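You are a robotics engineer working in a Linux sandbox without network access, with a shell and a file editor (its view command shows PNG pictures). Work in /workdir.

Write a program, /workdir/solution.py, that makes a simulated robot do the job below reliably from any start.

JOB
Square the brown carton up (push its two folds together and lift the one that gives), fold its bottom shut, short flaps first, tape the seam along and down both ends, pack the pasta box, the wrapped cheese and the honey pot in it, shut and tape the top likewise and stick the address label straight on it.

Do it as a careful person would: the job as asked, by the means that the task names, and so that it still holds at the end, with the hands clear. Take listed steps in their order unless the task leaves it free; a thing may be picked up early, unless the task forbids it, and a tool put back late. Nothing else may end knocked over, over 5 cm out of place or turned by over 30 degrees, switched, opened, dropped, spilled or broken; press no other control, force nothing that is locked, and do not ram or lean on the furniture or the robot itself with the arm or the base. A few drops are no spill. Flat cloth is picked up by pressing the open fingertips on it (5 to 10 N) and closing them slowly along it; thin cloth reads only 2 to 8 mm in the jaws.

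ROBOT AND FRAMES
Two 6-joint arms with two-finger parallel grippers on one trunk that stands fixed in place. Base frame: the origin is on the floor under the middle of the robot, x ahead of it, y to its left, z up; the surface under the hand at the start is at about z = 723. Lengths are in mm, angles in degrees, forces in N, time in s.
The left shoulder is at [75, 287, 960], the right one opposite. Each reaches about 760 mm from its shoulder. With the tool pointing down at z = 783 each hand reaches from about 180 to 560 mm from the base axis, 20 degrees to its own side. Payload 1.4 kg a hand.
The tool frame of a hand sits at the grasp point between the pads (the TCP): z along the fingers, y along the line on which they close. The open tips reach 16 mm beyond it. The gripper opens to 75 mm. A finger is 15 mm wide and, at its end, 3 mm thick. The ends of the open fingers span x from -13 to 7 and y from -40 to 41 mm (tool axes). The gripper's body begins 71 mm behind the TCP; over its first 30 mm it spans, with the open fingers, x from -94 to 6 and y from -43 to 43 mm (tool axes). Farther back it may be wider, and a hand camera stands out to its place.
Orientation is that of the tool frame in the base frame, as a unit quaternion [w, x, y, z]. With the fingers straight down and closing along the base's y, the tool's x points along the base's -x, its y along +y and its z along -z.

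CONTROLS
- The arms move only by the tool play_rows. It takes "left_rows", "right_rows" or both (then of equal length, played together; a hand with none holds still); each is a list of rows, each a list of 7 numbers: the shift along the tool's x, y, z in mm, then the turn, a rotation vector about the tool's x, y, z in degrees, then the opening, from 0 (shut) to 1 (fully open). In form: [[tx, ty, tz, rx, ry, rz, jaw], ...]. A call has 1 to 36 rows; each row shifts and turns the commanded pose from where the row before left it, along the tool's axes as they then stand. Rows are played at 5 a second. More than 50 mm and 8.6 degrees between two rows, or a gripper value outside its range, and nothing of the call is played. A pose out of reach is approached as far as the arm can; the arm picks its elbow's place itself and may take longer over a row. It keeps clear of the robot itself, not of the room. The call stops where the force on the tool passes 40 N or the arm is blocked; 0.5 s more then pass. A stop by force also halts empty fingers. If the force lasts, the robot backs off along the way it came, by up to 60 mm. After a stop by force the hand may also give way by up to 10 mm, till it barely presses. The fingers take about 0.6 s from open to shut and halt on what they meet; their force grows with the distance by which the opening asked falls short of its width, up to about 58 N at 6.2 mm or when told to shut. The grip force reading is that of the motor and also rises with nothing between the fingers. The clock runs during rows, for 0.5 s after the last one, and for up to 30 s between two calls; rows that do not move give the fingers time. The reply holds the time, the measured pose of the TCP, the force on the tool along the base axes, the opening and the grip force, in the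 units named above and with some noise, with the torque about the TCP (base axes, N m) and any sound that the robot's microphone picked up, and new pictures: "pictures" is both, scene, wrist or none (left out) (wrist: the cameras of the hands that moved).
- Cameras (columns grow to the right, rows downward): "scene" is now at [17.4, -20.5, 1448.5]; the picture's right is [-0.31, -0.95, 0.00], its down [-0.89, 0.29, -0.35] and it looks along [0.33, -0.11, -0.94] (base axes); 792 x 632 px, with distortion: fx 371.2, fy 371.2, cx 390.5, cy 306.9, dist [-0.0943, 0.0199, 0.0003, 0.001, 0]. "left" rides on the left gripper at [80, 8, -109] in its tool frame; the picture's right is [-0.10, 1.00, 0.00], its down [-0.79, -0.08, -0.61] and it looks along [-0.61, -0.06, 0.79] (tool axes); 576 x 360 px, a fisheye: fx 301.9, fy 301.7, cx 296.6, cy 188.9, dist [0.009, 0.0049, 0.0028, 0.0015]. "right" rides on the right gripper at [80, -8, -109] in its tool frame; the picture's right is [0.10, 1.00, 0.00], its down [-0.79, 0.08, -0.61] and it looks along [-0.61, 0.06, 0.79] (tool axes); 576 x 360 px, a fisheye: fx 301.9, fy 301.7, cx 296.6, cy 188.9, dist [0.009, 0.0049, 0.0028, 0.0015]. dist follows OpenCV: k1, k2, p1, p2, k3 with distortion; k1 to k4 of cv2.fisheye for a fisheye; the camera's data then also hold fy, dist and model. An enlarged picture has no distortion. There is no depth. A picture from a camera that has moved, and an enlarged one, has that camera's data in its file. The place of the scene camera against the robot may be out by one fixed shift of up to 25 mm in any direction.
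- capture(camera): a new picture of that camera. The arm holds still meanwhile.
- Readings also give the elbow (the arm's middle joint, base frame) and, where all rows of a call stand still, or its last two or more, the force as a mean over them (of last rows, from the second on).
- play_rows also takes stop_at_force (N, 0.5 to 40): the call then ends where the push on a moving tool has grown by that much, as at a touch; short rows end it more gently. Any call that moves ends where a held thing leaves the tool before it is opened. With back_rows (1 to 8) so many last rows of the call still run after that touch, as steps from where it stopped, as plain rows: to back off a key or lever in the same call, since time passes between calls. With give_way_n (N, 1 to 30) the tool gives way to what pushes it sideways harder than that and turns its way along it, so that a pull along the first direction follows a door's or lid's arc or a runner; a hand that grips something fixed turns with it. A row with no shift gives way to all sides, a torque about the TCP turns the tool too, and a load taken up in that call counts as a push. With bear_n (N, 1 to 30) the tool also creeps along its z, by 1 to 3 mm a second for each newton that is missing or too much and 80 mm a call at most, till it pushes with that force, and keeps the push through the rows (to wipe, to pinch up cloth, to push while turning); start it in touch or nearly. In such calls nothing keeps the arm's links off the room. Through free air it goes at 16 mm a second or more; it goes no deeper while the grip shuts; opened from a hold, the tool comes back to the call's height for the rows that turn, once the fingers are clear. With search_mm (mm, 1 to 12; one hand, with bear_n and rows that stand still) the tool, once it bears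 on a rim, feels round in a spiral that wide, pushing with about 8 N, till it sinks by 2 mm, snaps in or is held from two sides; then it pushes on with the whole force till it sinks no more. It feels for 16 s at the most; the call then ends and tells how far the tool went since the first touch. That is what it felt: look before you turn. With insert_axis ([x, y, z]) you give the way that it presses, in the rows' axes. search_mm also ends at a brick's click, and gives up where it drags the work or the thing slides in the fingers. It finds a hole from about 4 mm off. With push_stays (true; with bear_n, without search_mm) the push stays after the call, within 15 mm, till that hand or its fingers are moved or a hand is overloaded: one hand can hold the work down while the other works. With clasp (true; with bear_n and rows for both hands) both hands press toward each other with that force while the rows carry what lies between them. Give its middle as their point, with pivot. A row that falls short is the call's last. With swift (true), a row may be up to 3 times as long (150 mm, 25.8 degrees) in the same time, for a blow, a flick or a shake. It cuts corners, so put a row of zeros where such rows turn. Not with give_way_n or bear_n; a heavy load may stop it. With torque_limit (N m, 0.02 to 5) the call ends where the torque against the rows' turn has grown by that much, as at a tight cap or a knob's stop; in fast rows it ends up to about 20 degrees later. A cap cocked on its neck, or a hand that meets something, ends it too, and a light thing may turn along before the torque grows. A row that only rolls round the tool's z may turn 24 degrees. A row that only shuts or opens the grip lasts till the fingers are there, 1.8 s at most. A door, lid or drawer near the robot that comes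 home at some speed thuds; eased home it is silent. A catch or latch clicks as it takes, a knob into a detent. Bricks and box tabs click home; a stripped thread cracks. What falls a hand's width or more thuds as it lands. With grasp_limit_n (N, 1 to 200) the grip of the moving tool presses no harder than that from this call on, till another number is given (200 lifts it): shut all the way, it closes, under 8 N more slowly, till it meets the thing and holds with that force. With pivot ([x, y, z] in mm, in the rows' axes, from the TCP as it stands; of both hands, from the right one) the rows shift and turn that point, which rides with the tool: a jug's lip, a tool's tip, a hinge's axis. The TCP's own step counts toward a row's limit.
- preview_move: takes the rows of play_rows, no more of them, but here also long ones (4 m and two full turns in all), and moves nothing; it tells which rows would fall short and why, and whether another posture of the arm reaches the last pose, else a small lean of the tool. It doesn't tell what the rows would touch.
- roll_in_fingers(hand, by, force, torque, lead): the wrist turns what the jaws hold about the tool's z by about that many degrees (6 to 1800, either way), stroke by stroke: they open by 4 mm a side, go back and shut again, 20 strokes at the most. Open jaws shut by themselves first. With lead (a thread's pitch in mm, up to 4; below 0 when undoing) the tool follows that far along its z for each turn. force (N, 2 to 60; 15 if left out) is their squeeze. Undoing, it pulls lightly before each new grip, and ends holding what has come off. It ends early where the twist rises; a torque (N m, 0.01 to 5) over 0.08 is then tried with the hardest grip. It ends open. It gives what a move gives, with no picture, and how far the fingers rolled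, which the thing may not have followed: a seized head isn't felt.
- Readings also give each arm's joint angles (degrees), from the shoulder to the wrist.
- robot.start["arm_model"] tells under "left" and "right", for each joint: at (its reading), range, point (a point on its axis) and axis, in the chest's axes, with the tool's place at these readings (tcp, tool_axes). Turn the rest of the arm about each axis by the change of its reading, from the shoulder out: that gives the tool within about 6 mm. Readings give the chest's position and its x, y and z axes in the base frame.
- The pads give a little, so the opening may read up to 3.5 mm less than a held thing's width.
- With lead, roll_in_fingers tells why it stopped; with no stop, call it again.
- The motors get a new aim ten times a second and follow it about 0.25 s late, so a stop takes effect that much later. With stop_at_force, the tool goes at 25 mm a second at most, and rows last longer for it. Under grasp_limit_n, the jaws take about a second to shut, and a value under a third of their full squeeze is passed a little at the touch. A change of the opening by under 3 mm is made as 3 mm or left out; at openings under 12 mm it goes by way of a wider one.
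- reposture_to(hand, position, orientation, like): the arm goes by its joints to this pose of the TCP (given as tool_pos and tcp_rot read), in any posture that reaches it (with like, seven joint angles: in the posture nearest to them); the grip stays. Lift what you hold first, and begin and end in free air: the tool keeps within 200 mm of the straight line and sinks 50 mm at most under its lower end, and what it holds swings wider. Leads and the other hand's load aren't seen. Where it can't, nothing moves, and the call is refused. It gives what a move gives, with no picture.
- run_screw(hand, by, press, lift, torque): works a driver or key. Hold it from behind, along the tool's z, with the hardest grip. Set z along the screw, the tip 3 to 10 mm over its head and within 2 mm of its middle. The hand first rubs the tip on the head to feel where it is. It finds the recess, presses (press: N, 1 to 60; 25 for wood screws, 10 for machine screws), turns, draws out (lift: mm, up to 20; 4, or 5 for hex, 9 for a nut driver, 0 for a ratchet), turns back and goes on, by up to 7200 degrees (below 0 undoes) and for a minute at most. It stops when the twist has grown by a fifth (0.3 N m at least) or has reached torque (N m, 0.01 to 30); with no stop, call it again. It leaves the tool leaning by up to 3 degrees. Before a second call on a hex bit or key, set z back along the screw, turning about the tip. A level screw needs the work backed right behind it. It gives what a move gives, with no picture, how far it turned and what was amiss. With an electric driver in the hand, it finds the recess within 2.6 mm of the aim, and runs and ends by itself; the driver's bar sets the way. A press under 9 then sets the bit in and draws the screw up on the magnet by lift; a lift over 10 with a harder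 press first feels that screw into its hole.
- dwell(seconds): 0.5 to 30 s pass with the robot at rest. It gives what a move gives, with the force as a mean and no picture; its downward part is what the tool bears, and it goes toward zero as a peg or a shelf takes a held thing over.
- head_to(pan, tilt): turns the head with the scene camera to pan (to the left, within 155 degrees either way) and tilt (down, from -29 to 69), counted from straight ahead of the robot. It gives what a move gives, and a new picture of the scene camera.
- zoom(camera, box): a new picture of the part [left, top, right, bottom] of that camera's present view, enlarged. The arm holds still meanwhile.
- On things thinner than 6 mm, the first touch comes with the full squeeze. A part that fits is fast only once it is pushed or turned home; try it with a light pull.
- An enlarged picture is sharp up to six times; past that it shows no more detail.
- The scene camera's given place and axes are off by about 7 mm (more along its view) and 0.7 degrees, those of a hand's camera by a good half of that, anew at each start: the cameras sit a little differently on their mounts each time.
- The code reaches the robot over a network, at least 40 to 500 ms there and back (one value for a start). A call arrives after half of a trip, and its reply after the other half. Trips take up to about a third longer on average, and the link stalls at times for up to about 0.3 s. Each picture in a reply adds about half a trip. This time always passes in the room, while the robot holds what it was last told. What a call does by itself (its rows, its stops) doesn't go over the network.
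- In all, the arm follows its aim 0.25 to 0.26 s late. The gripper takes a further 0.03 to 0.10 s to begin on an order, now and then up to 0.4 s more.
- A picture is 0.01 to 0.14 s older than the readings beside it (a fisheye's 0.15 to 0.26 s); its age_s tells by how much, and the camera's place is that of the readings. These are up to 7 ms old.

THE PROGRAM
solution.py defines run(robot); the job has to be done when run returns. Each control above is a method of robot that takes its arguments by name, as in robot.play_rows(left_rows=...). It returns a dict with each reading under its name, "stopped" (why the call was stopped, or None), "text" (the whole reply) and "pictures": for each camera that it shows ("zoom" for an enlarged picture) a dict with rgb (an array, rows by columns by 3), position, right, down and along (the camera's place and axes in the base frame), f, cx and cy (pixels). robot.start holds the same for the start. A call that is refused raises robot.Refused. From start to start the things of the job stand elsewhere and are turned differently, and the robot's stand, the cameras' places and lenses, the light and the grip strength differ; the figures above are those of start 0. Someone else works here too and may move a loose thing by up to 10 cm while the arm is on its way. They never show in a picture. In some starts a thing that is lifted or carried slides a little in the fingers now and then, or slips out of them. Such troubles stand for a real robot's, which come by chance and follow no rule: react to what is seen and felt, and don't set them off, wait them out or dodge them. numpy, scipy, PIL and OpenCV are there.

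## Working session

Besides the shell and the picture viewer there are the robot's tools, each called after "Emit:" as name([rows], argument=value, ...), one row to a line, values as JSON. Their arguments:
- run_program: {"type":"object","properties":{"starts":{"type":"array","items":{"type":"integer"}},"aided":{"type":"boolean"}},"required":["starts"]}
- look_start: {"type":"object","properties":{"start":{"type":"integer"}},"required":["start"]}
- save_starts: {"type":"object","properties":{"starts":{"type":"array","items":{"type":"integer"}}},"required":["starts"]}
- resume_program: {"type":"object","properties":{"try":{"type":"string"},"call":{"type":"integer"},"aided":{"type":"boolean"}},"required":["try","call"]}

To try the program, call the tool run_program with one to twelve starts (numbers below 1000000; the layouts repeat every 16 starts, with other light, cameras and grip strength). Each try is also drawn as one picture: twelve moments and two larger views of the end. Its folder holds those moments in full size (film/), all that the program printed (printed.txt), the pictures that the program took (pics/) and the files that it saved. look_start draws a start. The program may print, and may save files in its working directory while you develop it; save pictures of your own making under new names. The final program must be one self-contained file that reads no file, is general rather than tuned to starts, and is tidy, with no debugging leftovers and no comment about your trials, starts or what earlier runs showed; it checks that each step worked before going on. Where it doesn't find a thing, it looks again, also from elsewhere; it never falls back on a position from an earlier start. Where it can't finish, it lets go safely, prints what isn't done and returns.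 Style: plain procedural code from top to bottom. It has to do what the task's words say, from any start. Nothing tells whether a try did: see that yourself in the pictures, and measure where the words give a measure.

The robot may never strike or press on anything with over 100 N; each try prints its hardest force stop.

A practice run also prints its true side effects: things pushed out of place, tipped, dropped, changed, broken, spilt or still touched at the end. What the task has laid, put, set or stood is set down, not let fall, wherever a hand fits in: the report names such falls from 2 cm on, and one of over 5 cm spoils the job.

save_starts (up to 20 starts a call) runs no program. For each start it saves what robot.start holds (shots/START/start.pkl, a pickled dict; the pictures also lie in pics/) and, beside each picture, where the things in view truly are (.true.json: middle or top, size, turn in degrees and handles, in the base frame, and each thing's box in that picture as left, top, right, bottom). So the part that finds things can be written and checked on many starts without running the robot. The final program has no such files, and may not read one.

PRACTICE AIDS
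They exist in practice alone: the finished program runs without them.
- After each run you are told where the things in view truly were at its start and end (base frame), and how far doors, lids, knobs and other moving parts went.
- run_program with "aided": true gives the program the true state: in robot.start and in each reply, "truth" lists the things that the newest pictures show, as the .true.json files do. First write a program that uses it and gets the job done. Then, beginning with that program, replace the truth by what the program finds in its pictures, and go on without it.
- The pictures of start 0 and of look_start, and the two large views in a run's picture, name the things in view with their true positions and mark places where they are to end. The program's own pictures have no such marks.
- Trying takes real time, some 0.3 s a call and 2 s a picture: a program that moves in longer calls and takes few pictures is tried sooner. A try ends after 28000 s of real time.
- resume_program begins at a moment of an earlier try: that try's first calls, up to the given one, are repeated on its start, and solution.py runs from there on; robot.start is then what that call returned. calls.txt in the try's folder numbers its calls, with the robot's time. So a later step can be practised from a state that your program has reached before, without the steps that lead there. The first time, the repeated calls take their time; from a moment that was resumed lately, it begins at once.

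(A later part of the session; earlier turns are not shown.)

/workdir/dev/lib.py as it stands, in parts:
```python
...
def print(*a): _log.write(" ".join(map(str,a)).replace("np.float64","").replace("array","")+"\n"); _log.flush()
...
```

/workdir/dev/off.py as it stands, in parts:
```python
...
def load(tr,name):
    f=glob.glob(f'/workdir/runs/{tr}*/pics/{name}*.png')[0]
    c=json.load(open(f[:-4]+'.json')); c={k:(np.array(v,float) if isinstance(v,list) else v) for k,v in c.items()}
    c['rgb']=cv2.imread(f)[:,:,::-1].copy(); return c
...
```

```bash
cd /workdir/dev; for f in t19.py t10.py t27.py t28.py t29.py t32.py t33.py t35.py t37.py t42.py t43.py t44.py; do echo "### $f"; cat $f; done
```

```text
### t19.py
def main():
    call('head_to',pan=0,tilt=60)
    C,u=tflat(); v=np.cross(Z,u); C[2]=723; yaw=np.degrees(np.arctan2(u[1],u[0]))
    RL,RR=down(yaw,0,-25),down(yaw,0,15)
    def L(a,z): return (tipto(C+v*a+Z*z-u*10,RL),RL,0)
    def Rr(a,z): return (tipto(C+v*a+Z*z-u*10,RR,-37.5),RR,1)
    rt=lambda:tip('right',-37.5)-C
    hi=lambda w:(w[0]+Z*90,rot(v,-20)@w[1],w[2])
    play({'left':[hi(L(132,25)),L(132,25),L(132,12)],'right':[hi(Rr(-292,25)),Rr(-292,25),Rr(-292,12)]})
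    touch('left',-Z,30); touch('right',-Z,30); zl,zr=tip('left')[2]-723,rt()[2]; al=(tip('left')-C)@v
    print('touch %.1f %.1f'%(zl,zr))
    def st(k): print(k,'l %.1f %.1f r %.1f %.1f'%((tip('left')-C)@v,tip('left')[2]-723-zl,rt()@v,rt()[2]-zr),'tilt',tilt_of('left',v),tilt_of('right',v),'F %.0f %.0f'%(force('left')@v,force('right')@v),'ang',lw(),((tflat()[0]-C)@np.column_stack([u,v,Z])),T('back wall')[2])
    def push(F,a,z,**k):
        p,R,j=Rr(a,z); pl=L(al,zl)[0]
        return play({'right':[(*lean('right',p,R,v*F,C+v*a+Z*z),j)],'left':[(*lean('left',pl,RL,-v*F*0.8-Z*(5+F*0.3),C+v*al),0)]},**k)
    a=-272
    for hgt in (5,7,8.5,10,11.5):
        push(0,a-(7 if hgt>5 else 20),zr+hgt+2,mm=8); settle({'right':Rr(a-7,zr+hgt)[0]},3,Z); dz=CMD['right'][0][2]-pos('right')[2]
        push(7,a+(0 if hgt>5 else 8),zr+hgt+dz*0.5,mm=5); st(f'h{hgt}'); a=rt()@v
        r=push(29,a+5,zr+hgt+dz,mm=8); st('  F')
        if abs(force('right')@v)<12 and lw()<4: raise Abort('lost')
        if r['stopped']: continue
        push(29,a+5,zr+hgt+dz+22,mm=5); st('  up')
        if lw()>4: break
        push(10,a,zr+hgt+dz,mm=8)
### t10.py
def run(rb):
    begin(rb,STATE)
    def geo():
        global C,u,v,yaw
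        C=T('front bottom flap','pivot'); u=unit(np.cross(T('front bottom flap','axis'),Z)); C=C+u*51; v=np.cross(Z,u); C[2]=723; yaw=np.degrees(np.arctan2(u[1],u[0]))
    geo(); print(C,u)
    G=32
    def F(th,inn,steep=None):
        R=down(yaw,0,32); t=np.radians(th); f=C-v*(120+160*np.cos(t))+Z*(4+160*np.sin(t)); d=unit(C+v*120+Z*4-f)
        if steep: d=v*np.cos(np.radians(steep))-Z*np.sin(np.radians(steep))
        # lower tip lies on the right wall (or the corner on its face), upper tip on the back wall
        dz=G*np.sin(np.radians(32)); lo=f+Z*(4-dz)+v*(dz/np.tan(np.radians(max(th,58))))-v*4
        return (tipto(lo+d*inn,R,-G/2),R,G/75)
    def L(a,z,rl): R=down(yaw,0,-rl); return (tipto(C+v*a+Z*z,R),R,0)
    go('left',*L(122,-3,50))
    th0=lw(); p,R,j=F(th0,-20); play({'right':[(p+Z*15,R,j),(p,R,j),F(th0,8)]},mm=15)
    for th in (45,60,75,90,100):
        go('right',*F(th,20),mm=10); print(th,'tips',tip('left'),tip('right'),'F',force('left'),force('right'),'ang',lw(),T('front bottom flap','pivot'))
    keep('a0',zoom_at('scene',snap('scene'),C,300))
    go('right',*F(100,15,60),mm=10); print(lw(),force('right'))
    play({'left':[L(150,8,50),L(260,100,45)]},mm=15); print(lw(),force('right'),T('front bottom flap','pivot'))
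    mark('a100')
    for th in (110,120,130,135,140):
        go('right',*F(th,12,60),mm=10); print(th,'tips',tip('right'),'F',force('right'),'ang',lw(),T('front bottom flap','pivot'))
    keep('a1',zoom_at('scene',snap('scene'),C,300))
    for th in (120,110,100,90,80):
        go('right',*F(th,-5,60),mm=10); print(th,'back',tip('right'),'F',force('right'),'ang',lw(),T('front bottom flap','pivot'))
    go('right',CMD['right'][0]+Z*40); go('right',CMD['right'][0]-v*100); print(lw()); call('dwell',seconds=20); print(lw())
    keep('a2',zoom_at('scene',snap('scene'),C,300))
    mark('end')
### t27.py
def main():
    call('head_to',pan=0,tilt=58); h='right'
    C=T('front bottom flap','pivot'); u=unit(np.cross(T('front bottom flap','axis'),Z)); C=C+u*51; v=np.cross(Z,u); C[2]=723; yaw=np.degrees(np.arctan2(u[1],u[0]))
    G=32
    def F(th,inn,steep=None):
        R=down(yaw,0,32); t=np.radians(th); f=C-v*(120+160*np.cos(t))+Z*(4+160*np.sin(t)); d=v*np.cos(np.radians(steep))-Z*np.sin(np.radians(steep))
        dz=G*np.sin(np.radians(32)); lo=f+Z*(4-dz)+v*(dz/np.tan(np.radians(max(th,58))))-v*4
        return (tipto(lo+d*inn,R,-G/2),R,G/75)
    play({h:[F(th,12,60) for th in (100,110,120,130,135)]},mm=10); call('dwell',seconds=14)
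    play({h:[F(th,-5,60) for th in (130,120,110,100,90,80,70)]},mm=10); snap('scene'); flaps()
    go(h,CMD[h][0]+Z*60)
    R=down(0,20,0); N=lambda x,z:(tipto(V(x,35,z),R),R,1)
    play({h:[(V(300,-100,1000),R,1),N(290,930),N(290,862)]}); play({h:[N(368,862)]},mm=10); play({h:[N(350,862),N(340,930)]}); snap('scene'); flaps()
    b=T('back wall'); ax=T('back bottom flap','axis'); yaw=np.degrees(np.arctan2(ax[0],-ax[1])); sh=-160*np.cos(np.radians(lw())); c=b-rot(Z,yaw)@V(0,sh/2,80); print(c,yaw)
    W,W2,F=stand_path(c,yaw,V(430,0,0),0,psi=60,dip=25,shear=sh/2)
    p,R,j=W[0]; play({h:[(p+V(-10,0,40),R,j),W[0]]}); play({h:W[1:2]},mm=12)
    play({h:W[2:]},mm=6,deg=3,grasp_limit_n=30); play({h:W2},mm=15,deg=4); play({h:[F]},mm=5)
    go(h,jaw=0.4); p,R=CMD[h]; play({h:[(p-R[:,2]*30+Z*35,R),(p-R[:,2]*120+V(-40,0,30),R)]})
    go(h,V(400,-230,1020),orient(h,20,30),0); snap('scene'); flaps()
    mark('up')
    both_short('bottom',(0,14,30,60,90,110,130))
    mark('short')
### t28.py
def main():
    h='right'; both_short('bottom',(60,110,140,156))
    play({'left':[(V(400,250,1030),orient('left',20,30,-40),0)],'right':[(V(430,-200,1040),orient(h,10,45,-60),0)]}); snap('scene')
    b,f=T('back bottom flap','pivot'),T('front bottom flap','pivot'); c=(b+f)/2; yaw=np.degrees(np.arctan2((b-f)[1],(b-f)[0]))
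    def P(c,yaw,up,g,back=0):
        A=rot(Z,yaw)@rot(Y,90); R=A@frame(rot(Z,60)@X,-Z); return (c+rot(Z,yaw)@V(82,0,52+up)-R@V(3,0,16+back),R,g/75)
    play({h:[P(c,yaw,10,40,80),P(c,yaw,0,40)]},mm=15); go(h,jaw=0,grasp_limit_n=30)
    e=V(440,0,c[2])
    play({h:[P(c,yaw,20,0)]+[P(c+(e-c)*k/6,yaw+(-90-yaw)*k/6,20,0) for k in range(1,7)]},mm=15,deg=4); play({h:[P(e,-90,0,0)]},mm=5)
    play({h:[P(e,-90,0,35),P(e,-90,20,35,90)]},mm=15); go(h,V(400,-230,1020),orient(h,20,30,-40),0)
    snap('scene'); flaps(); print(hinges('bottom'))
    mark('x')
    both_long('bottom',(14,40,70,90))
    mark('long')
### t29.py
def main():
    h='right'; n,f,l,r=hinges('bottom'); c=(l+r)/2; a=unit(f-n); yaw=np.degrees(np.arctan2(a[1],a[0])); c=(n+f)/2; c[2]=l[2]+2; print(c,yaw)
    go(h,V(380,-300,980),down(0,30,0),0.7); take_gun(40,40)
    R=down(yaw,30,0); L=lambda z:(tipto(c-a*95+Z*z,R),R,1)
    play({'left':[L(110),L(60)]}); play({'left':[L(-8)]},mm=6); show('hold','left'); look('h'); flaps()
    S['lax']=1; play({h:[gunpose(c+a*150+Z*40-Y*200,yaw+175,50),gunpose(c+a*150+Z*40-Y*80,yaw+180,35),gunpose(c+a*150+Z*20,yaw+180,26)]},deg=4)
    P,G=true_gun(); print('roller',P,roller(),c+a*150+Z*20); S['off']=c+a*150+Z*20-P; S['c']=c; S['a']=a; S['yaw']=yaw
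    look('g'); mark('above')
    def W(s,z,psi): return gunpose(c+a*s+Z*z+S['off'],yaw+180,psi)
    def st(tag):
        P,G=true_gun(); print(tag,'s,y,z',V((P-c)@a,(P-c)@np.cross(Z,a),P[2]-c[2]),'F',force(h),'carton',T('front bottom flap','pivot')); flaps(); others(); look(tag,P,170)
    S['lax']=1
    play({h:[W(150,-45,14)]},mm=10); st('w0')
    play({h:[W(115,-45,12)]},mm=4); st('w1')
    play({h:[W(115,-10,16)]},mm=4); st('w2')
    play({h:[W(120,0,20),W(105,4,24),W(90,-4,28)]},mm=4); st('w3')
    play({h:[W(50,-6,32)]},mm=4); st('w4')
    mark('top')
### t32.py
def main():
    h='right'; c,a,yaw=S['c'],S['a'],S['yaw']; S['lax']=1; v=np.cross(Z,a)
    R=rot(a,8)@down(yaw,30,0); L=lambda z,j:(tipto(c-a*95+Z*z,R),R,j)
    play({'left':[L(-8,1)]},mm=6,deg=2); snap('scene'); flaps()
    if min(TRUTH[k+' bottom flap']['now'] for k in('front','back'))<86: return
    def W(s,z,psi): return gunpose(c+a*s+Z*z+S['off'],yaw+180,psi)
    def st(tag,pic=0):
        P,G=true_gun(); y=(P-c)@v; print(tag,'s,y,z',V((P-c)@a,y,P[2]-c[2]),'psi',round(np.degrees(np.arctan2(G[:,0]@a,-G[2,0]))),'F',force(h),'carton',T('front bottom flap','pivot')); flaps()
        if pic: look(tag,P+a*30,170)
        return y
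    play({h:[W(140,-35,18)]},mm=10); st('w0')
    play({h:[W(120,-35,14)]},mm=4); st('w1')
    play({h:[W(120,-10,16)]},mm=4); st('w2')
    play({h:[W(118,6,20),W(105,8,24)]},mm=4); st('w3',1)
    play({h:[W(80,0,28)]},mm=4); S['off']=S['off']-v*st('w4',1)*0.7
    play({h:[W(50,-8,32)]},mm=4); S['off']=S['off']-v*st('w5',1)*0.7
    go('left',CMD['left'][0]+V(-20,0,50)); go('left',V(330,220,1000),down(0,25,-20))
    play({h:[W(10,-12,42)]},mm=4); S['off']=S['off']-v*st('w6',1)*0.7
    play({h:[W(-20,-12,50)]},mm=4); st('w7',1)
    mark('mid')
### t33.py
def main():
    h='right'; c,a,yaw=S['c'],S['a'],S['yaw']; S['lax']=1; v=np.cross(Z,a)
    def W(s,z,psi): return gunpose(c+a*s+Z*z+S['off'],yaw+180,psi)
    def st(tag,pic=0):
        P,G=true_gun(); cc=(T('front bottom flap','pivot')+T('back bottom flap','pivot'))/2; aa=T('front bottom flap','axis'); aa=aa*np.sign(aa[0]); y=(P-cc)@np.cross(Z,aa)
        print(tag,'s,y,z',V((P-cc)@aa,y,P[2]-c[2]),'psi',round(np.degrees(np.arctan2(G[:,0]@a,-G[2,0]))),'F',force(h),'carton',cc,aa[1]); flaps()
        if pic: look(tag,P+a*30,170)
        return cc
    R=down(yaw,20,-50); L=lambda s,z=-22:(tipto(c+a*s+Z*z-v*4,R),R,0)
    play({'left':[(V(300,150,930),R,0),L(-140,10),L(-135)]},mm=12)
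    play({'left':[L(-40)],h:[W(15,-8,50)]},mm=5); st('a',1)
    play({'left':[L(50)],h:[W(50,-8,50)]},mm=5); cc=st('b',1)
    play({'left':[L(35),(V(400,170,950),R,0)]}); R=down(yaw,35,-45); d=(cc-c)@a; S['off']=S['off']+v*((cc-c)@v)
    L=lambda z:(tipto(cc+v*50-a*20+Z*z,R),R,0)
    play({'left':[L(50),L(-6)]},mm=10); c=c+a*d; S['c']=c; st('c',1)
    mark('end')
    for k,w in enumerate((W(-140,-8,50),W(-150,0,52),W(-146,-14,54),W(-132,-28,54),W(-126,-45,54),W(-126,-62,54),W(-126,-62,42),W(-126,-62,32),W(-170,-50,36))):
        play({h:[w]},mm=4,deg=3); st('d%d'%k,k in(3,8))
    p,R,j=W(-170,40,50); play({h:[(p,R,j),(p-Y*200,R,j)]}); go('left',V(400,220,1000)); look('e',c,200); flaps()
### t35.py
def main():
    h='right'; c,a,yaw=S['c'],S['a'],S['yaw']; S['lax']=1; v=np.cross(Z,a)
    def W(s,z,psi): return gunpose(c+a*s+Z*z+S['off'],yaw+180+np.interp(psi,[52,70],[0,4]),psi)
    def st(tag,pic=0):
        P,G=true_gun(); cc=(T('front bottom flap','pivot')+T('back bottom flap','pivot'))/2; aa=T('front bottom flap','axis'); aa=aa*np.sign(aa[0]); y=(P-cc)@np.cross(Z,aa); e=V((P-cc)@aa,y,P[2]-c[2])
        print(tag,e,'psi',round(np.degrees(np.arctan2(G[:,0]@a,-G[2,0]))),'F',force(h),'carton',cc,aa[1])
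        if pic: look(tag,P+a*30,170)
        return e
    play({h:[W(-140,-4,52)]},mm=4); st('last')
    R=down(yaw,35,-25)@rot(Z,0); R=frame(R[:,2],np.cross(Z,R[:,2])); L=lambda z:(tipto(c+v*8+a*10+Z*z,R),R,0.8)
    play({'left':[(CMD['left'][0]+Z*50,),L(40),L(-16)]},mm=8); show('hold','left'); flaps()
    for psi in (70,84):
        play({h:[W(-150,10,psi)]},mm=5,deg=3); e=st('free')
        for i in range(2):
            d=V(-146,0,-28)-e; S['off']=S['off']+a*d[0]+v*d[1]+Z*d[2]; play({h:[W(-150,10,psi)]},mm=5); e=st('free')
        for s,z in ((-135,10),(-120,12),(-100,16),(-100,-10),(-100,34),(-100,16)):
            play({h:[W(s,z,psi)]},mm=4); e=st('press'); S['off']=S['off']-v*e[1]*0.6
        look('p%d'%psi,c-a*100,170); play({h:[W(-150,10,psi)]},mm=5)
    mark('wall')
### t37.py
def main():
    h='right'; S['lax']=1
    for k in SIDE: CMD[k]=(pos(k),ori(k))
    p,R=CMD[h]; go(h,p+V(-20,-10,30),mm=8); go(h,p+V(0,-230,70)); go('left',CMD['left'][0]+V(-20,20,60)); go('left',V(400,220,1000),orient('left',25,30,40))
    p,R=S['gunhome']; play({h:[(p+Z*200,R,0),(p+Z*40,R,0)]}); print(touch(h,-Z,50,6)); show('gun',h); print(p)
    go(h,jaw=0.7); go(h,CMD[h][0]+Z*150); snap('scene'); print(TRUTH['red tape gun']); S['lax']=0
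    c,yaw,_,_=walls_mid(); print(c,yaw); mark('back')
    g=c-rot(Z,yaw)@X*70; e=V(400,0,c[2])
    both((g+V(-40,0,110),yaw,40,0,70),(g,yaw,30,0,35)); both((g,yaw,30,0,0),(g,yaw,30,7,0),mm=6,deg=3); both((e,0,40,7,0),mm=10); both((e,0,40,0,0),(e,0,40,0,35),mm=8)
    c,yaw,_,_=walls_mid(); print(c,yaw)
    tumble(c,yaw,V(460,0,0),0)
    c,yaw,_,_=walls_mid(); tumble(c,yaw,V(435,0,0),1)
    play({k:[(V(380,260*SIDE[k],1000),orient(k,20,30,20),1)] for k in SIDE}); look('e'); mark('up')
### t42.py
def main():
    c,yaw,_,_=walls_mid(); a=rot(Z,yaw)@X; g=c-a*95
    both((g-a*70+Z*60,yaw,45,0,40),(g-a*45,yaw,25,0,22),(g,yaw,25,0,22)); both((g,yaw,25,0,8)); settle({h:fork(h,g,yaw,25,0,8)[0] for h in SIDE})
    both((g,yaw,25,14),mm=6,deg=3); print('sq',walls_mid()); show('sq')
    e=V(520,0,943)
    for k,d in ((0.35,33),(0.7,42),(1,50)):
        both((g+(e+Z*52-g)*k,yaw*(1-k),d,14),mm=10,deg=3); print(k,walls_mid())
    look('t0')
    both((e+Z*52,0,75,14),mm=10,deg=3); print('air',walls_mid()); both((e,0,75,14),mm=6); print('down',walls_mid()); show('dn'); look('t1')
    both((e,0,75,0,0),(e,0,75,0,20),mm=6,deg=3); both((e+V(-15,0,55),0,70,0,25),(e+V(-100,0,70),0,65,0,130)); go('left',V(350,300,1000))
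    c,yaw,_,_=walls_mid(); print('free',c,yaw); flaps(); mark('side')
    h='right'; W,W2,F=stand_path(c,yaw,V(420,0,0),0,off=25,psi=58,dip=10,H=122,far=53,near=127)
    p,R,j=W[0]; play({h:[(V(380,-200,1030),orient(h,30,45,-50),j),(p+V(-10,0,30),R,j),W[0]]}); play({h:W[1:2]},mm=12); print(walls_mid()); look('t2')
    play({h:W[2:]},mm=6,deg=3,grasp_limit_n=30); print('pinch',gap(h),walls_mid())
    play({h:W2[:4]},mm=15,deg=4); print(walls_mid()); flaps(); play({h:W2[4:]},mm=15,deg=4); print(walls_mid()); flaps(); look('t3'); play({h:[F]},mm=5); print(walls_mid()); flaps()
    go(h,jaw=0.4); p,R=CMD[h]; play({h:[(p-R[:,2]*30+Z*35,R),(p-R[:,2]*120+V(-40,0,30),R)]})
    go(h,V(400,-230,1020),orient(h,20,30),1); print(walls_mid()); flaps(); look('t4'); mark('up')
### t43.py
def main():
    park('left'); c,yaw=carton(); A=rot(Z,yaw)
    at=lambda s,y,z,pit,roll=0:(V(c[0],c[1],z)+A@V(s,y,0),down(yaw,pit,roll))
    h='right'; pick(h,'honey pot',38,20,15,range(-40,41,10))
    put(h,'honey pot',[(V(420,-260,985),down(yaw,38)),at(45,0,980,38),at(70,0,880,38),at(84,0,792,38)],52); park(h)
    mark('honey'); c,yaw=carton(); A=rot(Z,yaw)
    h='left'; pick(h,'wrapped cheese',0,8,6)
    put(h,'wrapped cheese',[(V(380,240,975),down(yaw,15)),at(-10,0,970,20,-10),at(-15,-10,870,5,-14),at(-15,-40,815,0,-16),at(0,-44,785,0,-16)],50)
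    go(h,V(380,240,975),down(yaw,15))
    mark('cheese'); c,yaw=carton(); A=rot(Z,yaw)
    pick(h,'pasta box',0,8,14)
    put(h,'pasta box',[(V(380,240,990),down(yaw,18)),at(-10,10,990,24),at(-20,12,880,5,3),at(-20,18,820,0,6),at(-3,18,800,0,6)],52)
    park(h); look('packed',c,200); mark('packed')
### t44.py
def main():
    S['lax']=1
    spread()
    n,f,l,r=hinges('top'); a=unit(f-n); yaw=np.degrees(np.arctan2(a[1],a[0])); v=np.cross(Z,a); print(n,f,l,r,yaw)
    h='left'
    def N(t,rad,F=0):
        R=orient(h,np.interp(t,[0,100],[10,12]),12,0,yaw); P=arc(n,a,t,rad); d=unit(arc(n,a,t+1,60)-arc(n,a,t,60)); return (*lean(h,tipto(P,R),R,d*F,P),0)
    play({h:[(V(330,200,1000),orient(h,15,12,0,yaw),0),N(-14,130),N(-22,70)]},mm=40,deg=8)
    for ts in ((0,15,30),(45,60,75),(90,104)):
        play({h:[N(t,np.interp(t,[0,45],[66,56]),np.interp(t,[0,40],[0,4])) for t in ts]},mm=10); print(ts,carton(),force(h)); flaps()
    call('dwell',seconds=12); look('n')
    play({h:[N(80,56),N(50,70),N(30,130)]},mm=15); go(h,V(400,260,1010),orient(h,15,35,-20,yaw),mm=40); snap('scene'); flaps(); mark('near')
    n,f,l,r=hinges('top'); h='right'
    def Fa(t,rad,pit,F=0):
        R=orient(h,pit,0,0,yaw); P=arc(f-v*33,-a,t,rad); d=unit(arc(f,-a,t+1,60)-arc(f,-a,t,60)); return (*lean(h,P-R@V(5,0,16),R,d*F,P),0)
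    play({h:[(V(480,-200,1020),orient(h,45,20,0,yaw),0),Fa(-14,115,45),Fa(-24,68,42)]},mm=40,deg=8)
    for ws in (((0,62,42),(15,58,42),(30,54,42,2)),((45,50,42,3),(60,46,44,4),(75,44,47,4)),((90,44,52,5),),((102,44,54,7),)):
        play({h:[Fa(*w) for w in ws]},mm=10); print(ws[-1],carton(),force(h)); flaps()
    show('bridge',h); look('b'); mark('bridge')
    n,f,l,r=hinges('top'); mid=(n+f)/2; H={'left':(l-a*((l-mid)@a),-v),'right':(r-a*((r-mid)@a),v)}
    def A(h,t):
        R=orient(h,10,np.interp(t,[10,75],[35,45]),-20,yaw); return (tipto(arc(*H[h],t,np.interp(t,[-20,20,60],[66,64,62])),R),R,0)
    pre=lambda h:(lambda w:(w[0]+Z*50+Y*SIDE[h]*40,orient(h,15,35,-20,yaw),0))(A(h,-45))
    h='left'; play({h:[pre(h),A(h,-45)]})
    for t0,t1 in ((-36,20),(20,44),(44,62)):
        play({h:[A(h,t) for t in range(t0,t1+1,2)]},mm=12); print(t1,carton(),force(h),force('right')); flaps()
    look('l')
    h='right'; p,R=CMD[h]; play({h:[(p+Z*40-v*5,),(p+Z*125-v*15-a*30,orient(h,45,10,0,yaw)),pre(h),A(h,-45)]},mm=20); snap('scene'); flaps()
    play({h:[A(h,t) for t in range(-36,63,2)]},mm=12); play({h:[A(h,t) for t in range(62,91,2)] for h in SIDE},mm=12); settle({h:A(h,90)[0] for h in SIDE}); look('s'); flaps()
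    call('dwell',seconds=15)
    play({h:[A(h,t) for t in range(90,40,-15)]+[(A(h,45)[0]+Z*40+Y*SIDE[h]*100,)] for h in SIDE},mm=15); look('m'); print(carton()); flaps(); mark('shut')
```

```bash
cd /workdir/dev; for f in s20.py s21.py s22.py s23.py s25.py t45.py; do echo "### $f"; cat $f; done; python3 -c "
import pickle
s=pickle.load(open('/workdir/shots/10/start.pkl','rb'))
print(s.keys()); print(s['arm_model']); print(s['text'][:1500])"
```

```text
### s20.py
exec(open('/workdir/dev/off.py').read()); exec(open('vis.py').read())
import time
ims=[]; MAT={}
for st in range(16):
    tr=f'06{4+st//8}_start{st}'; TR=pickle.load(open(f'/workdir/runs/{tr}/D.pkl','rb'))['truth']; c=load(tr,'004_zoom')
    g=lambda k:V(*TR[k]['pivot']); ax=V(*TR['back wall']['axis']); yaw=np.degrees(np.arctan2(*(g('back top flap')-g('left top flap'))[1::-1]))+90+np.degrees(np.arctan2(4,200)); yaw=np.degrees(np.arctan2(*(g('back top flap')+g('back bottom flap')-g('left top flap')-g('left bottom flap'))[1::-1]))+90
    C=V(*TR['back wall']['centre'])+rot(Z,yaw)@Y*80; t0=time.time()
    def views(x,vis): return [(moved(c,x[:3],x[3:]),*placed(FLAT,C[0],C[1],723,yaw),np.ones(len(FLAT[0]),bool))]
    slopes(c); x,q,n=fit(views,np.zeros(6),[15,15,12,.7,.7,.7],tries=300,reach=70); k=moved(c,x[:3],x[3:])
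    P=views(x,1)[0][1]; hit=lambda k,uv:k['position']+(d:=k['along']+k['right']*(uv[0]-k['cx'])/k['f']+k['down']*(uv[1]-k['cy'])/k['f'])*(733-k['position'][2])/d[2]
    print(st,C[:2],round(yaw,1),'x',x,'q %.2f'%q,n,'seen-true',hit(c,project(k,V(C[0],C[1],733)))[:2]-C[:2],'%.1fs'%(time.time()-t0))
    if st in(0,2,5,10): ims.append(draw(k,P,np.ones(len(P)))[80:560,50:750])
out([np.concatenate(ims[:2],1),np.concatenate(ims[2:],1)])
### s21.py
exec(open('/workdir/dev/off.py').read()); exec(open('vis.py').read())
R=[]; MAT={}; UM=along_lines(rectangle(165,235),12)
for st in range(16):
    tr=f'06{4+st//8}_start{st}'; TR=pickle.load(open(f'/workdir/runs/{tr}/D.pkl','rb'))['truth']; c=load(tr,'004_zoom'); C,yaw=tflat2(TR); slopes(c)
    def views(x,vis): return [(moved(c,V(x[0],x[1],0),V(0,0,x[2])),*placed((FLAT[0]*V(1+x[3]/131,1+x[4]/200,1),FLAT[1]),C[0],C[1],723,yaw),np.ones(len(FLAT[0]),bool))]
    x,q,n=fit(views,np.zeros(5),[20,20,.7,3,3],tries=300,reach=70); k=moved(c,V(x[0],x[1],0),V(0,0,x[2])); slopes(k)
    def views(y,vis):
        P,Tn=placed((UM[0]*V(y[3]/165,y[4]/235,1),UM[1]),y[0],y[1],723,y[2]); return [(k,P,Tn,~hidden(k['position'],P,[(V(C[0],C[1],729),rot(Z,yaw),V(137,208,8))]))]
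    y,q2,n=fit(views,[MATS[st][0]+x[0],MATS[st][1]+x[1],0,165,235],[12,12,1,5,5],tries=400,reach=70); MAT[st]=y
    print(st,x,round(q,2),'mat',y,round(q2,2),n); R.append(np.r_[x[3:],y[2:]])
print(np.median(R,0),np.std(R,0)); pickle.dump(MAT,open('mat.pkl','wb'))
### s22.py
exec(open('/workdir/dev/off.py').read()); exec(open('vis.py').read())
UM=along_lines(rectangle(175,225),10); OUT={}; ims=[]
for st in (2,8,10,12):
    D=pickle.load(open(f'/workdir/runs/072_start{st}/D.pkl','rb')); TR=pickle.load(open(f'/workdir/runs/06{4+st//8}_start{st}/D.pkl','rb'))['truth']; C,yaw=tflat2(TR)
    fs=[f for f in sorted(glob.glob(f'/workdir/runs/072_start{st}/pics/*t.png')) if '000_' not in f]; assert len(fs)==len(D)
    A=placed(FLAT,C[0],C[1],723,yaw); B=placed(UM,*MATS[st],723,0); P,Tn=np.vstack([A[0],B[0]]),np.vstack([A[1],B[1]])
    for f,d in zip(fs,D):
        c=cam(f); slopes(c); h=d['h']; tp=d['p']+d['R']@V(0,0,16); jaw=1 if len(OUT.get((st,h),[]))<26 else 0; c['mask']=finger_mask(c,h,d['p'],d['R'],jaw)
        def views(x,vis):
            k=moved(c,x[:3],x[3:],tp); seen=None
            if vis: seen=~masked(k,P); seen[len(A[0]):]&=~hidden(k['position'],B[0],[(V(C[0],C[1],729),rot(Z,yaw),V(137,208,8))]); seen&=(k['position'][2]-725)/np.linalg.norm(P-k['position'],axis=1)>0.3
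            return [(k,P,Tn,seen)]
        x,q,n=fit(views,np.zeros(6),[8,8,6,2.5,2.5,2.5],tries=300,reach=45,rounds=4)
        d.update(x=x,qual=q,n=n,cov=fit.cov,f=f); d.pop('truth'); OUT.setdefault((st,h),[]).append(d)
        if st==2 and len(ims)<6: k,_,_,s=views(x,1)[0]; ims.append(draw(k,P,s,0.8))
pickle.dump(OUT,open('cal.pkl','wb'))
out([np.concatenate(ims[:3],1),np.concatenate(ims[3:],1)])
for k,L in OUT.items():
    G=[d for d in L if d['tag']=='free' and d['qual']>0.6 and d['n']>80]
    print(k,len(G),'q %.2f'%np.median([d['qual'] for d in G]),'fit sd',np.median([np.sqrt(np.diag(d['cov'])) for d in G],0),'mean',np.mean([d['x'] for d in G],0),'sd',np.std([d['x'] for d in G],0))
### s23.py
exec(open('/workdir/dev/off.py').read())
np.set_printoptions(precision=2)
OUT=pickle.load(open('cal.pkl','rb'))
def skew(v): return np.array([[0,-v[2],v[1]],[v[2],0,-v[0]],[-v[1],v[0],0]])
def twist(Rf,o,tp):
    "6x6: shift(mm)/turn(deg) in frame Rf at o -> tip shift, turn"
    return np.block([[Rf,-skew(tp-o)@Rf*np.pi/180],[np.zeros((3,3)),Rf]])
def frames(h,q):
    s=SIDE[h]; az=np.radians(-s*q[0]); er=np.array([np.cos(az),np.sin(az),0]); n=np.cross(Z,er); d=lambda a:np.sin(np.radians(a))*er+np.cos(np.radians(a))*Z
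    o0=V(60,300*s,960); sh=o0+20*er; el=sh+L1*d(q[1]); j4=el+L2*d(q[1]+q[2]-BEND); pi=q[1]+q[2]+q[3]; w=j4+L3*d(pi); p,R=fk(h,q); a5=d(pi-90)
    F=lambda a:np.column_stack([d(a+90),n,d(a)])
    return [(np.eye(3),o0),(F(0),sh),(F(q[1]),el),(F(q[1]+q[2]),j4),(F(pi),w),(np.column_stack([a5,np.cross(R[:,2],a5),R[:,2]]),w)]
def design(d,parts):
    h=d['h']; q=np.delete(d['q'],2); tp=d['p']+d['R']@V(0,0,16); J=jac(h,q); J=np.vstack([J[:3]*1000*np.pi/180-skew(tp-d['p'])@J[3:]*np.pi/180,J[3:]]); A=[];sd=[]
    dq=ik(h,*d['cmd'])[0]-ik(h,d['p'],d['R'])[0]; d['dq']=dq
    for p in parts:
        if p=='q': A.append(J); sd+=[3]*6
        if p=='cam': A.append(twist(d['R'],d['p']+d['R']@V(80,8*SIDE[h],-109),tp)); sd+=[3]*3+[.4]*3
        if p=='tool': A.append(twist(d['R'],d['p'],tp)); sd+=[8]*3+[2]*3
        if p=='base': A.append(twist(np.eye(3),V(60,300*SIDE[h],960),tp)); sd+=[5]*3+[1]*3
        if p=='dq': A.append(J*np.sign(dq)); sd+=[.5]*6
        if p=='gain': A.append(J*(q-V(30,40,70,50,90,0))/90); sd+=[2]*6
        if p=='links':
            for Rf,o in frames(h,q)[1:]: A.append(twist(Rf,o,tp)); sd+=[1.5]*3+[.5]*3
        if p=='grav':
            Fr=frames(h,q); com=d['p']+d['R']@V(-35,0,-110); tq=(np.cross(J[3:].T,com-tp)*np.pi/180+J[:3].T)[:,2]*180/np.pi/1000; d['tq']=tq; A.append(J*tq/V(1,.4,.4,.1,.1,.03)); sd+=[1]*6
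    return np.hstack(A),np.array(sd)
def solve(G,parts):
    A=[];b=[]
    for d in G:
        a,sd=design(d,parts); W=np.linalg.inv(np.linalg.cholesky(d['cov']*2+np.diag([.5,.5,.5,.1,.1,.1])**2)); A.append(W@a); b.append(W@d['x'])
    A=np.vstack(A+[np.diag(1/sd)]); b=np.concatenate(b+[sd*0]); return np.linalg.lstsq(A,b,rcond=None)[0]
if __name__=='__main__':
  for parts in (('q','cam'),('q','tool'),('q','base','cam'),('q','cam','grav'),('q','cam','dq'),('q','cam','gain'),('q','tool','base','links'),('q','tool','base','links','grav'),('q','tool','base','links','grav','gain','dq')):
    E=[]
    for k,L in OUT.items():
        G=[d for d in L if d['tag']=='free' and d['qual']>0.6 and d['n']>80]
        for i in range(3):
            x=solve([d for j,d in enumerate(G) if j%3!=i],parts); E+=[d['x']-design(d,parts)[0]@x for d in G[i::3]]
    print(parts,'cv rms',np.sqrt(np.mean(np.square(E),0)),'mad',1.48*np.median(np.abs(E),0))
### s25.py
__name__='x'; exec(open('/workdir/dev/s23.py').read())
np.set_printoptions(precision=1)
d0=design
def design(d,parts):
    A,sd=d0(d,[p for p in parts if p[0]!='B']); tp=d['p']+d['R']@V(0,0,16); T6=twist(np.eye(3),V(60,300*SIDE[d['h']],960),tp)
    if 'Bt' in parts: A=np.hstack([A,T6[:,:3]]); sd=np.r_[sd,[15]*3]
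    if 'Br' in parts: A=np.hstack([A,T6[:,3:5]]); sd=np.r_[sd,[1.5]*2]
    return A,sd
for parts in (('q','cam','Bt'),('q','cam','Br'),('q','cam','Bt','Br'),('q','cam','Bt','grav'),('q','cam','Bt','gain'),('q','tool','Bt'),('q','Bt')):
    E=[]
    for k,L in OUT.items():
        G=[d for d in L if d['tag']=='free' and d['qual']>0.7 and d['n']>80]
        for i in range(3):
            x=solve([d for j,d in enumerate(G) if j%3!=i],parts); E+=[d['x']-design(d,parts)[0]@x for d in G[i::3]]
    print(parts,'cv rms',np.sqrt(np.mean(np.square(E),0)).round(2).tolist(),'mad',(1.48*np.median(np.abs(E),0)).round(2).tolist())
parts=('q','cam','Bt','Br')
for k,L in OUT.items():
    G=[d for d in L if d['tag']=='free' and d['qual']>0.7 and d['n']>80]; x=solve(G,parts); print(k,'q',x[:6],'cam',x[6:12],'base',x[12:])
    for d in L[-6:]:
        if d['tag']!='free' and k[0] in(8,10): print('     ',d['tag'],round(d['qual'],2),d['n'],'res',d['x']-design(d,parts)[0]@x,'tip z read %.1f model %.1f'%((z:=(d['p']+d['R']@V(0,0,16))[2]),z+(d0(d,('q',))[0]@x[:6]+design(d,parts)[0][:,12:]@x[12:])[2]),'F',d['F'])
### t45.py
def main():
    S['lax']=1; D=[]; rng=np.random.default_rng(1)
    park(); call('head_to',pan=0,tilt=58)
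    def okay(h,p,R):
        P=p+hand_points(h,1)@R.T
        return margin(h,p,R)>6 and P[:,2].min()>806 and P[:,0].max()<610
    def shot(h,tag):
        q0=last[h+'_joint angles']; call('dwell',seconds=1.2); r=call('capture',camera=h); c={k:v for k,v in r['pictures'][h].items() if k!='rgb'}
        D.append(dict(h=h,tag=tag,cam=c,truth=0,q0=q0,p=pos(h),R=ori(h),cmd=CMD[h],q=last[h+'_joint angles'],F=force(h),M=last[h+'_wrist_torque']))
    for h in SIDE:
        s=SIDE[h]; go(h,V(380,250*s,950),down(0,15),mm=45,deg=8); n=0
        while n<26:
            p=V(rng.uniform(260,540),s*rng.uniform(-40,330),rng.uniform(830,990)); R=orient(h,rng.uniform(-10,45),rng.uniform(-10,50),rng.uniform(-90,30))
            p0,R0=CMD[h]; rv=Rot.from_matrix(R0.T@R).as_rotvec()
            if not all(okay(h,p0+(p-p0)*t,R0@Rot.from_rotvec(rv*t).as_matrix()) for t in (1,.8,.6,.4,.2)): continue
            a=R@V(-.61,0,.79); c=p+R@V(80,0,-109)
            if a[2]>-0.4 or np.linalg.norm((c+a*(723-c[2])/a[2])[:2]-V(480,0))>300: continue
            go(h,p,R,mm=45,deg=8); shot(h,'free'); n+=1
        go(h,V(400,200*s,930),down(0,15),0,mm=45,deg=8)
        C,u=tflat()
        for R in (down(0,10),orient(h,10,35,-20)):
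            go(h,tipto(V(C[0]-30,C[1]+40*s,790),R),R,mm=45,deg=8); shot(h,'free'); touch(h,-Z,70,6); shot(h,'touch')
            p,R=CMD[h]; go(h,*lean(h,p,R,-Z*20,tip(h)),mm=6); shot(h,'press'); go(h,p+Z*60,R)
        go(h,CMD[h][0]+Z*150,mm=45); park(h)
    pickle.dump(D,open('D.pkl','wb'))
dict_keys(['stopped', 'text', 'clock', 'left_tool_pos', 'left_tcp_rot', 'left_ft_force', 'left_wrist_torque', 'left_finger_gap', 'left_finger_force', 'left_joint angles', 'left_elbow', 'right_tool_pos', 'right_tcp_rot', 'right_ft_force', 'right_wrist_torque', 'right_finger_gap', 'right_finger_force', 'right_joint angles', 'right_elbow', 'chest position', 'chest axes', 'head pan, tilt', 'pictures', 'arm_model'])
{'left': {'at': [4.97, -0.62, 0.0, 95.79, 84.37, 90.45, 4.48], 'range': [[-148.0, 173.0], [-88.0, 118.0], [0.0, 0.0], [2.0, 175.0], [-88.0, 88.0], [2.0, 178.0], [-118.0, 118.0]], 'point': [[60.0, 300.0, -40.9], [79.9, 298.2, 0.0], [79.9, 298.2, 0.0], [77.1, 298.5, 264.0], [325.5, 276.9, 301.7], [365.5, 273.4, 228.0], [326.5, 277.1, 192.4]], 'axis': [[0.0, 0.0, -1.0], [0.0867, 0.9962, 0.0], [0.0, 0.0, 0.0], [0.0867, 0.9962, 0.0], [0.0867, 0.9962, 0.0], [0.9962, -0.0867, 0.0081], [-0.0088, -0.0072, 0.9999]], 'slides': [False, False, False, False, False, False, False], 'tcp': [283.6, 278.4, 61.0], 'tool_axes': [[-0.9999, 0.0085, -0.0087], [0.0084, 0.9999, 0.0072], [0.0088, 0.0072, -0.9999]]}, 'right': {'at': [48.33, 25.76, 0.0, 71.61, 82.2, 89.66, 47.84], 'range': [[-148.0, 173.0], [-88.0, 118.0], [0.0, 0.0], [2.0, 175.0], [-88.0, 88.0], [2.0, 178.0], [-118.0, 118.0]], 'point': [[60.0, -300.0, -40.9], [73.3, -285.0, 0.0], [73.3, -285.0, 0.0], [149.5, -199.3, 237.8], [316.2, -12.1, 265.9], [342.8, 17.8, 192.2], [316.6, -11.3, 156.6]], 'axis': [[0.0, 0.0, 1.0], [-0.747, 0.6648, 0.0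], [0.0, 0.0, 0.0], [-0.747, 0.6648, 0.0], [-0.747, 0.6648, 0.0], [-0.6648, -0.747, -0.0076], [0.0006, 0.0096, -1.0]], 'slides': [False, False, False, False, False, False, False], 'tcp': [272.7, -10.5, 25.6], 'tool_axes': [[-1.0, -0.0086, -0.0006], [-0.0086, 0.9999, 0.0096], [0.0006, 0.0096, -1.0]]}}
clock: 0.0
left_tool_pos: [283.6, 278.4, 1020.9]
left_tcp_rot: [0.004, 0.004, 1.0, 0.003]
left_ft_force: [0.0, 0.2, 0.1]
left_wrist_torque: [0.02, -0.04, -0.01]
left_finger_gap: 75.1
left_finger_force: 0.1
left_joint angles: [5.0, -0.6, 0.0, 95.8, 84.4, 90.5, 4.5]
left_elbow: [76.9, 298.0, 1223.9]
right_tool_pos: [272.7, -10.6, 985.5]
right_tcp_rot: [0.0, -0.005, 1.0, 0.005]
right_ft_force: [-1.0, -1.9, 0.3]
right_wrist_torque: [0.01, -0.03, 0.02]
right_finger_gap: 75.1
right_finger_force: 0.0
right_joint angles: [48.3, 25.8, 0.0, 71.6, 82.2, 89.7, 47.8]
right_elbow: [149.1, -199.0, 1198.1]
chest position: [0.0, 0.0, 959.9]
chest axes: [[1.0, -0.0004, 0.0], [0.0004, 1.0, 0.0], [0.0, 0.0, 1.0]]
head pan, tilt: [-1.0, 59.9]
```

```bash
cd /workdir; ls runs | tail -30; ls runs/070*/ runs/070*/pics | head -60; python3 -c "
import json,glob
f=sorted(glob.glob('/workdir/shots/10/**/*scene*.true.json',recursive=True))[0]
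for e in json.load(open(f)): print(e)" | cut -c1-330
```

```text
064_start1
064_start2
064_start3
064_start4
064_start5
064_start6
064_start7
065_start10
065_start11
065_start12
065_start13
065_start14
065_start15
065_start8
065_start9
066_start10
067_start10
068_start10
069_start10
070_start10
071_start10
071_start12
071_start2
071_start3
071_start8
071_start9
072_start10
072_start12
072_start2
072_start8
runs/070_start10/:
b.png
calls.txt
film
film.png
log.txt
mark_bridge.pkl
mark_near.pkl
mark_spread.pkl
n.png
pics
printed.txt
rec.pkl
solution.py
sp.png

runs/070_start10/pics:
526_scene.json
526_scene.png
529_scene.json
529_scene.png
531_scene.json
531_scene.png
533_scene.json
533_scene.png
534_zoom.json
534_zoom.png
536_scene.json
536_scene.png
538_scene.json
538_scene.png
541_scene.json
541_scene.png
543_scene.json
543_scene.png
545_scene.json
545_scene.png
547_scene.json
547_scene.png
548_zoom.json
548_zoom.png
551_scene.json
551_scene.png
553_scene.json
553_scene.png
556_scene.json
556_scene.png
558_scene.json
558_scene.png
560_scene.json
560_scene.png
562_scene.json
562_scene.png
563_scene.json
563_scene.png
564_zoom.json
564_zoom.png
566_scene.json
566_scene.png
569_scene.json
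time_s
things
```

```bash
cd /workdir; ls shots/10 shots/10/pics; python3 -c "
import json,glob
f=sorted(glob.glob('/workdir/shots/10/**/*scene*.true.json',recursive=True))[0]
for e in json.load(open(f))['things']: print(e)" | cut -c1-400; cat runs/070_start10/printed.txt | tail -20 | cut -c1-400
```

```text
shots/10:
pics
start.pkl

shots/10/pics:
000_left.json
000_left.png
000_left.true.json
000_right.json
000_right.png
000_right.true.json
000_scene.json
000_scene.png
000_scene.true.json
{'name': 'pasta box', 'centre': [517.0, 396.0, 750.0], 'size': [110.0, 52.0, 60.0], 'yaw': 133.0, 'tilt': 0, 'foot_top_z': [720.0, 780.0], 'box': [136, 241, 207, 299]}
{'name': 'brown carton inside', 'top': [407.0, 114.0, 806.0], 'size': [228.0, 148.0], 'yaw': -91.0}
{'name': 'wrapped cheese', 'centre': [321.0, 364.0, 740.0], 'size': [100.0, 50.0, 40.0], 'yaw': 144.0, 'tilt': 0, 'foot_top_z': [720.0, 760.0], 'box': [134, 334, 199, 397]}
{'name': 'honey pot', 'centre': [398.0, -456.0, 751.0], 'size': [52.0, 52.0, 63.0], 'yaw': 46.0, 'tilt': 0, 'foot_top_z': [720.0, 783.0]}
{'name': 'address label', 'centre': [665.0, 279.0, 795.0], 'size': [76.0, 114.0, 0.0], 'yaw': -112.0, 'tilt': 0, 'foot_top_z': [794.0, 796.0], 'box': [205, 179, 264, 227]}
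{'name': 'brown carton back bottom flap', 'centre': [356.0, -45.0, 734.0], 'handles': [[323.0, -83.0, 734.0]], 'moves': 'turns', 'axis': [-0.02, -1.0, 0.0], 'pivot': [397.0, -46.0, 734.0], 'now': 0.0, 'shut_open': [90.0, 0.0], 'box': [327, 327, 457, 369]}
{'name': 'brown carton front bottom flap', 'centre': [360.0, 115.0, 725.0], 'handles': [[329.0, 154.0, 725.0]], 'moves': 'turns', 'axis': [0.02, 1.0, 0.0], 'pivot': [401.0, 114.0, 725.0], 'now': 0.0, 'shut_open': [90.0, 0.0], 'box': [240, 329, 369, 370]}
{'name': 'brown carton back wall', 'centre': [448.0, -47.0, 734.0], 'moves': 'turns', 'axis': [-1.0, 0.02, 0.0], 'pivot': [445.0, -167.0, 732.0], 'now': 178.0, 'shut_open': [90.0, 0.0], 'box': [328, 283, 456, 329]}
{'name': 'brown carton left bottom flap', 'centre': [365.0, 155.0, 731.0], 'handles': [[332.0, 130.0, 732.0]], 'moves': 'turns', 'axis': [-0.02, -1.0, 0.03], 'pivot': [406.0, 154.0, 731.0], 'now': 0.0, 'shut_open': [90.0, 0.0], 'box': [240, 325, 327, 365]}
{'name': 'brown carton left wall', 'centre': [452.0, 153.0, 731.0], 'moves': 'turns', 'axis': [-1.0, 0.02, 0.0], 'pivot': [450.0, 73.0, 732.0], 'now': 2.0, 'shut_open': [90.0, 0.0], 'box': [245, 283, 329, 326]}
{'name': 'brown carton back top flap', 'centre': [539.0, -50.0, 734.0], 'handles': [[571.0, -50.0, 734.0]], 'moves': 'turns', 'axis': [0.02, 1.0, 0.0], 'pivot': [498.0, -49.0, 734.0], 'now': 0.0, 'shut_open': [90.0, 0.0], 'box': [406, 251, 450, 283]}
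{'name': 'brown carton front top flap', 'centre': [543.0, 110.0, 725.0], 'handles': [[575.0, 109.0, 725.0]], 'moves': 'turns', 'axis': [-0.02, -1.0, 0.0], 'pivot': [502.0, 111.0, 725.0], 'now': 0.0, 'shut_open': [90.0, 0.0]}
{'name': 'brown carton left top flap', 'centre': [540.0, 150.0, 731.0], 'handles': [[572.0, 150.0, 731.0]], 'moves': 'turns', 'axis': [0.02, 1.0, -0.03], 'pivot': [499.0, 151.0, 731.0], 'now': 0.0, 'shut_open': [90.0, 0.0], 'box': [255, 251, 320, 284]}
{'name': 'red tape gun', 'centre': [443.0, -330.0, 749.0], 'size': [307.0, 125.0, 58.0], 'yaw': 4.0, 'tilt': 0, 'foot_top_z': [720.0, 778.0], 'handles': [[351.0, -354.0, 749.0]], 'box': [498, 259, 564, 378]}
```

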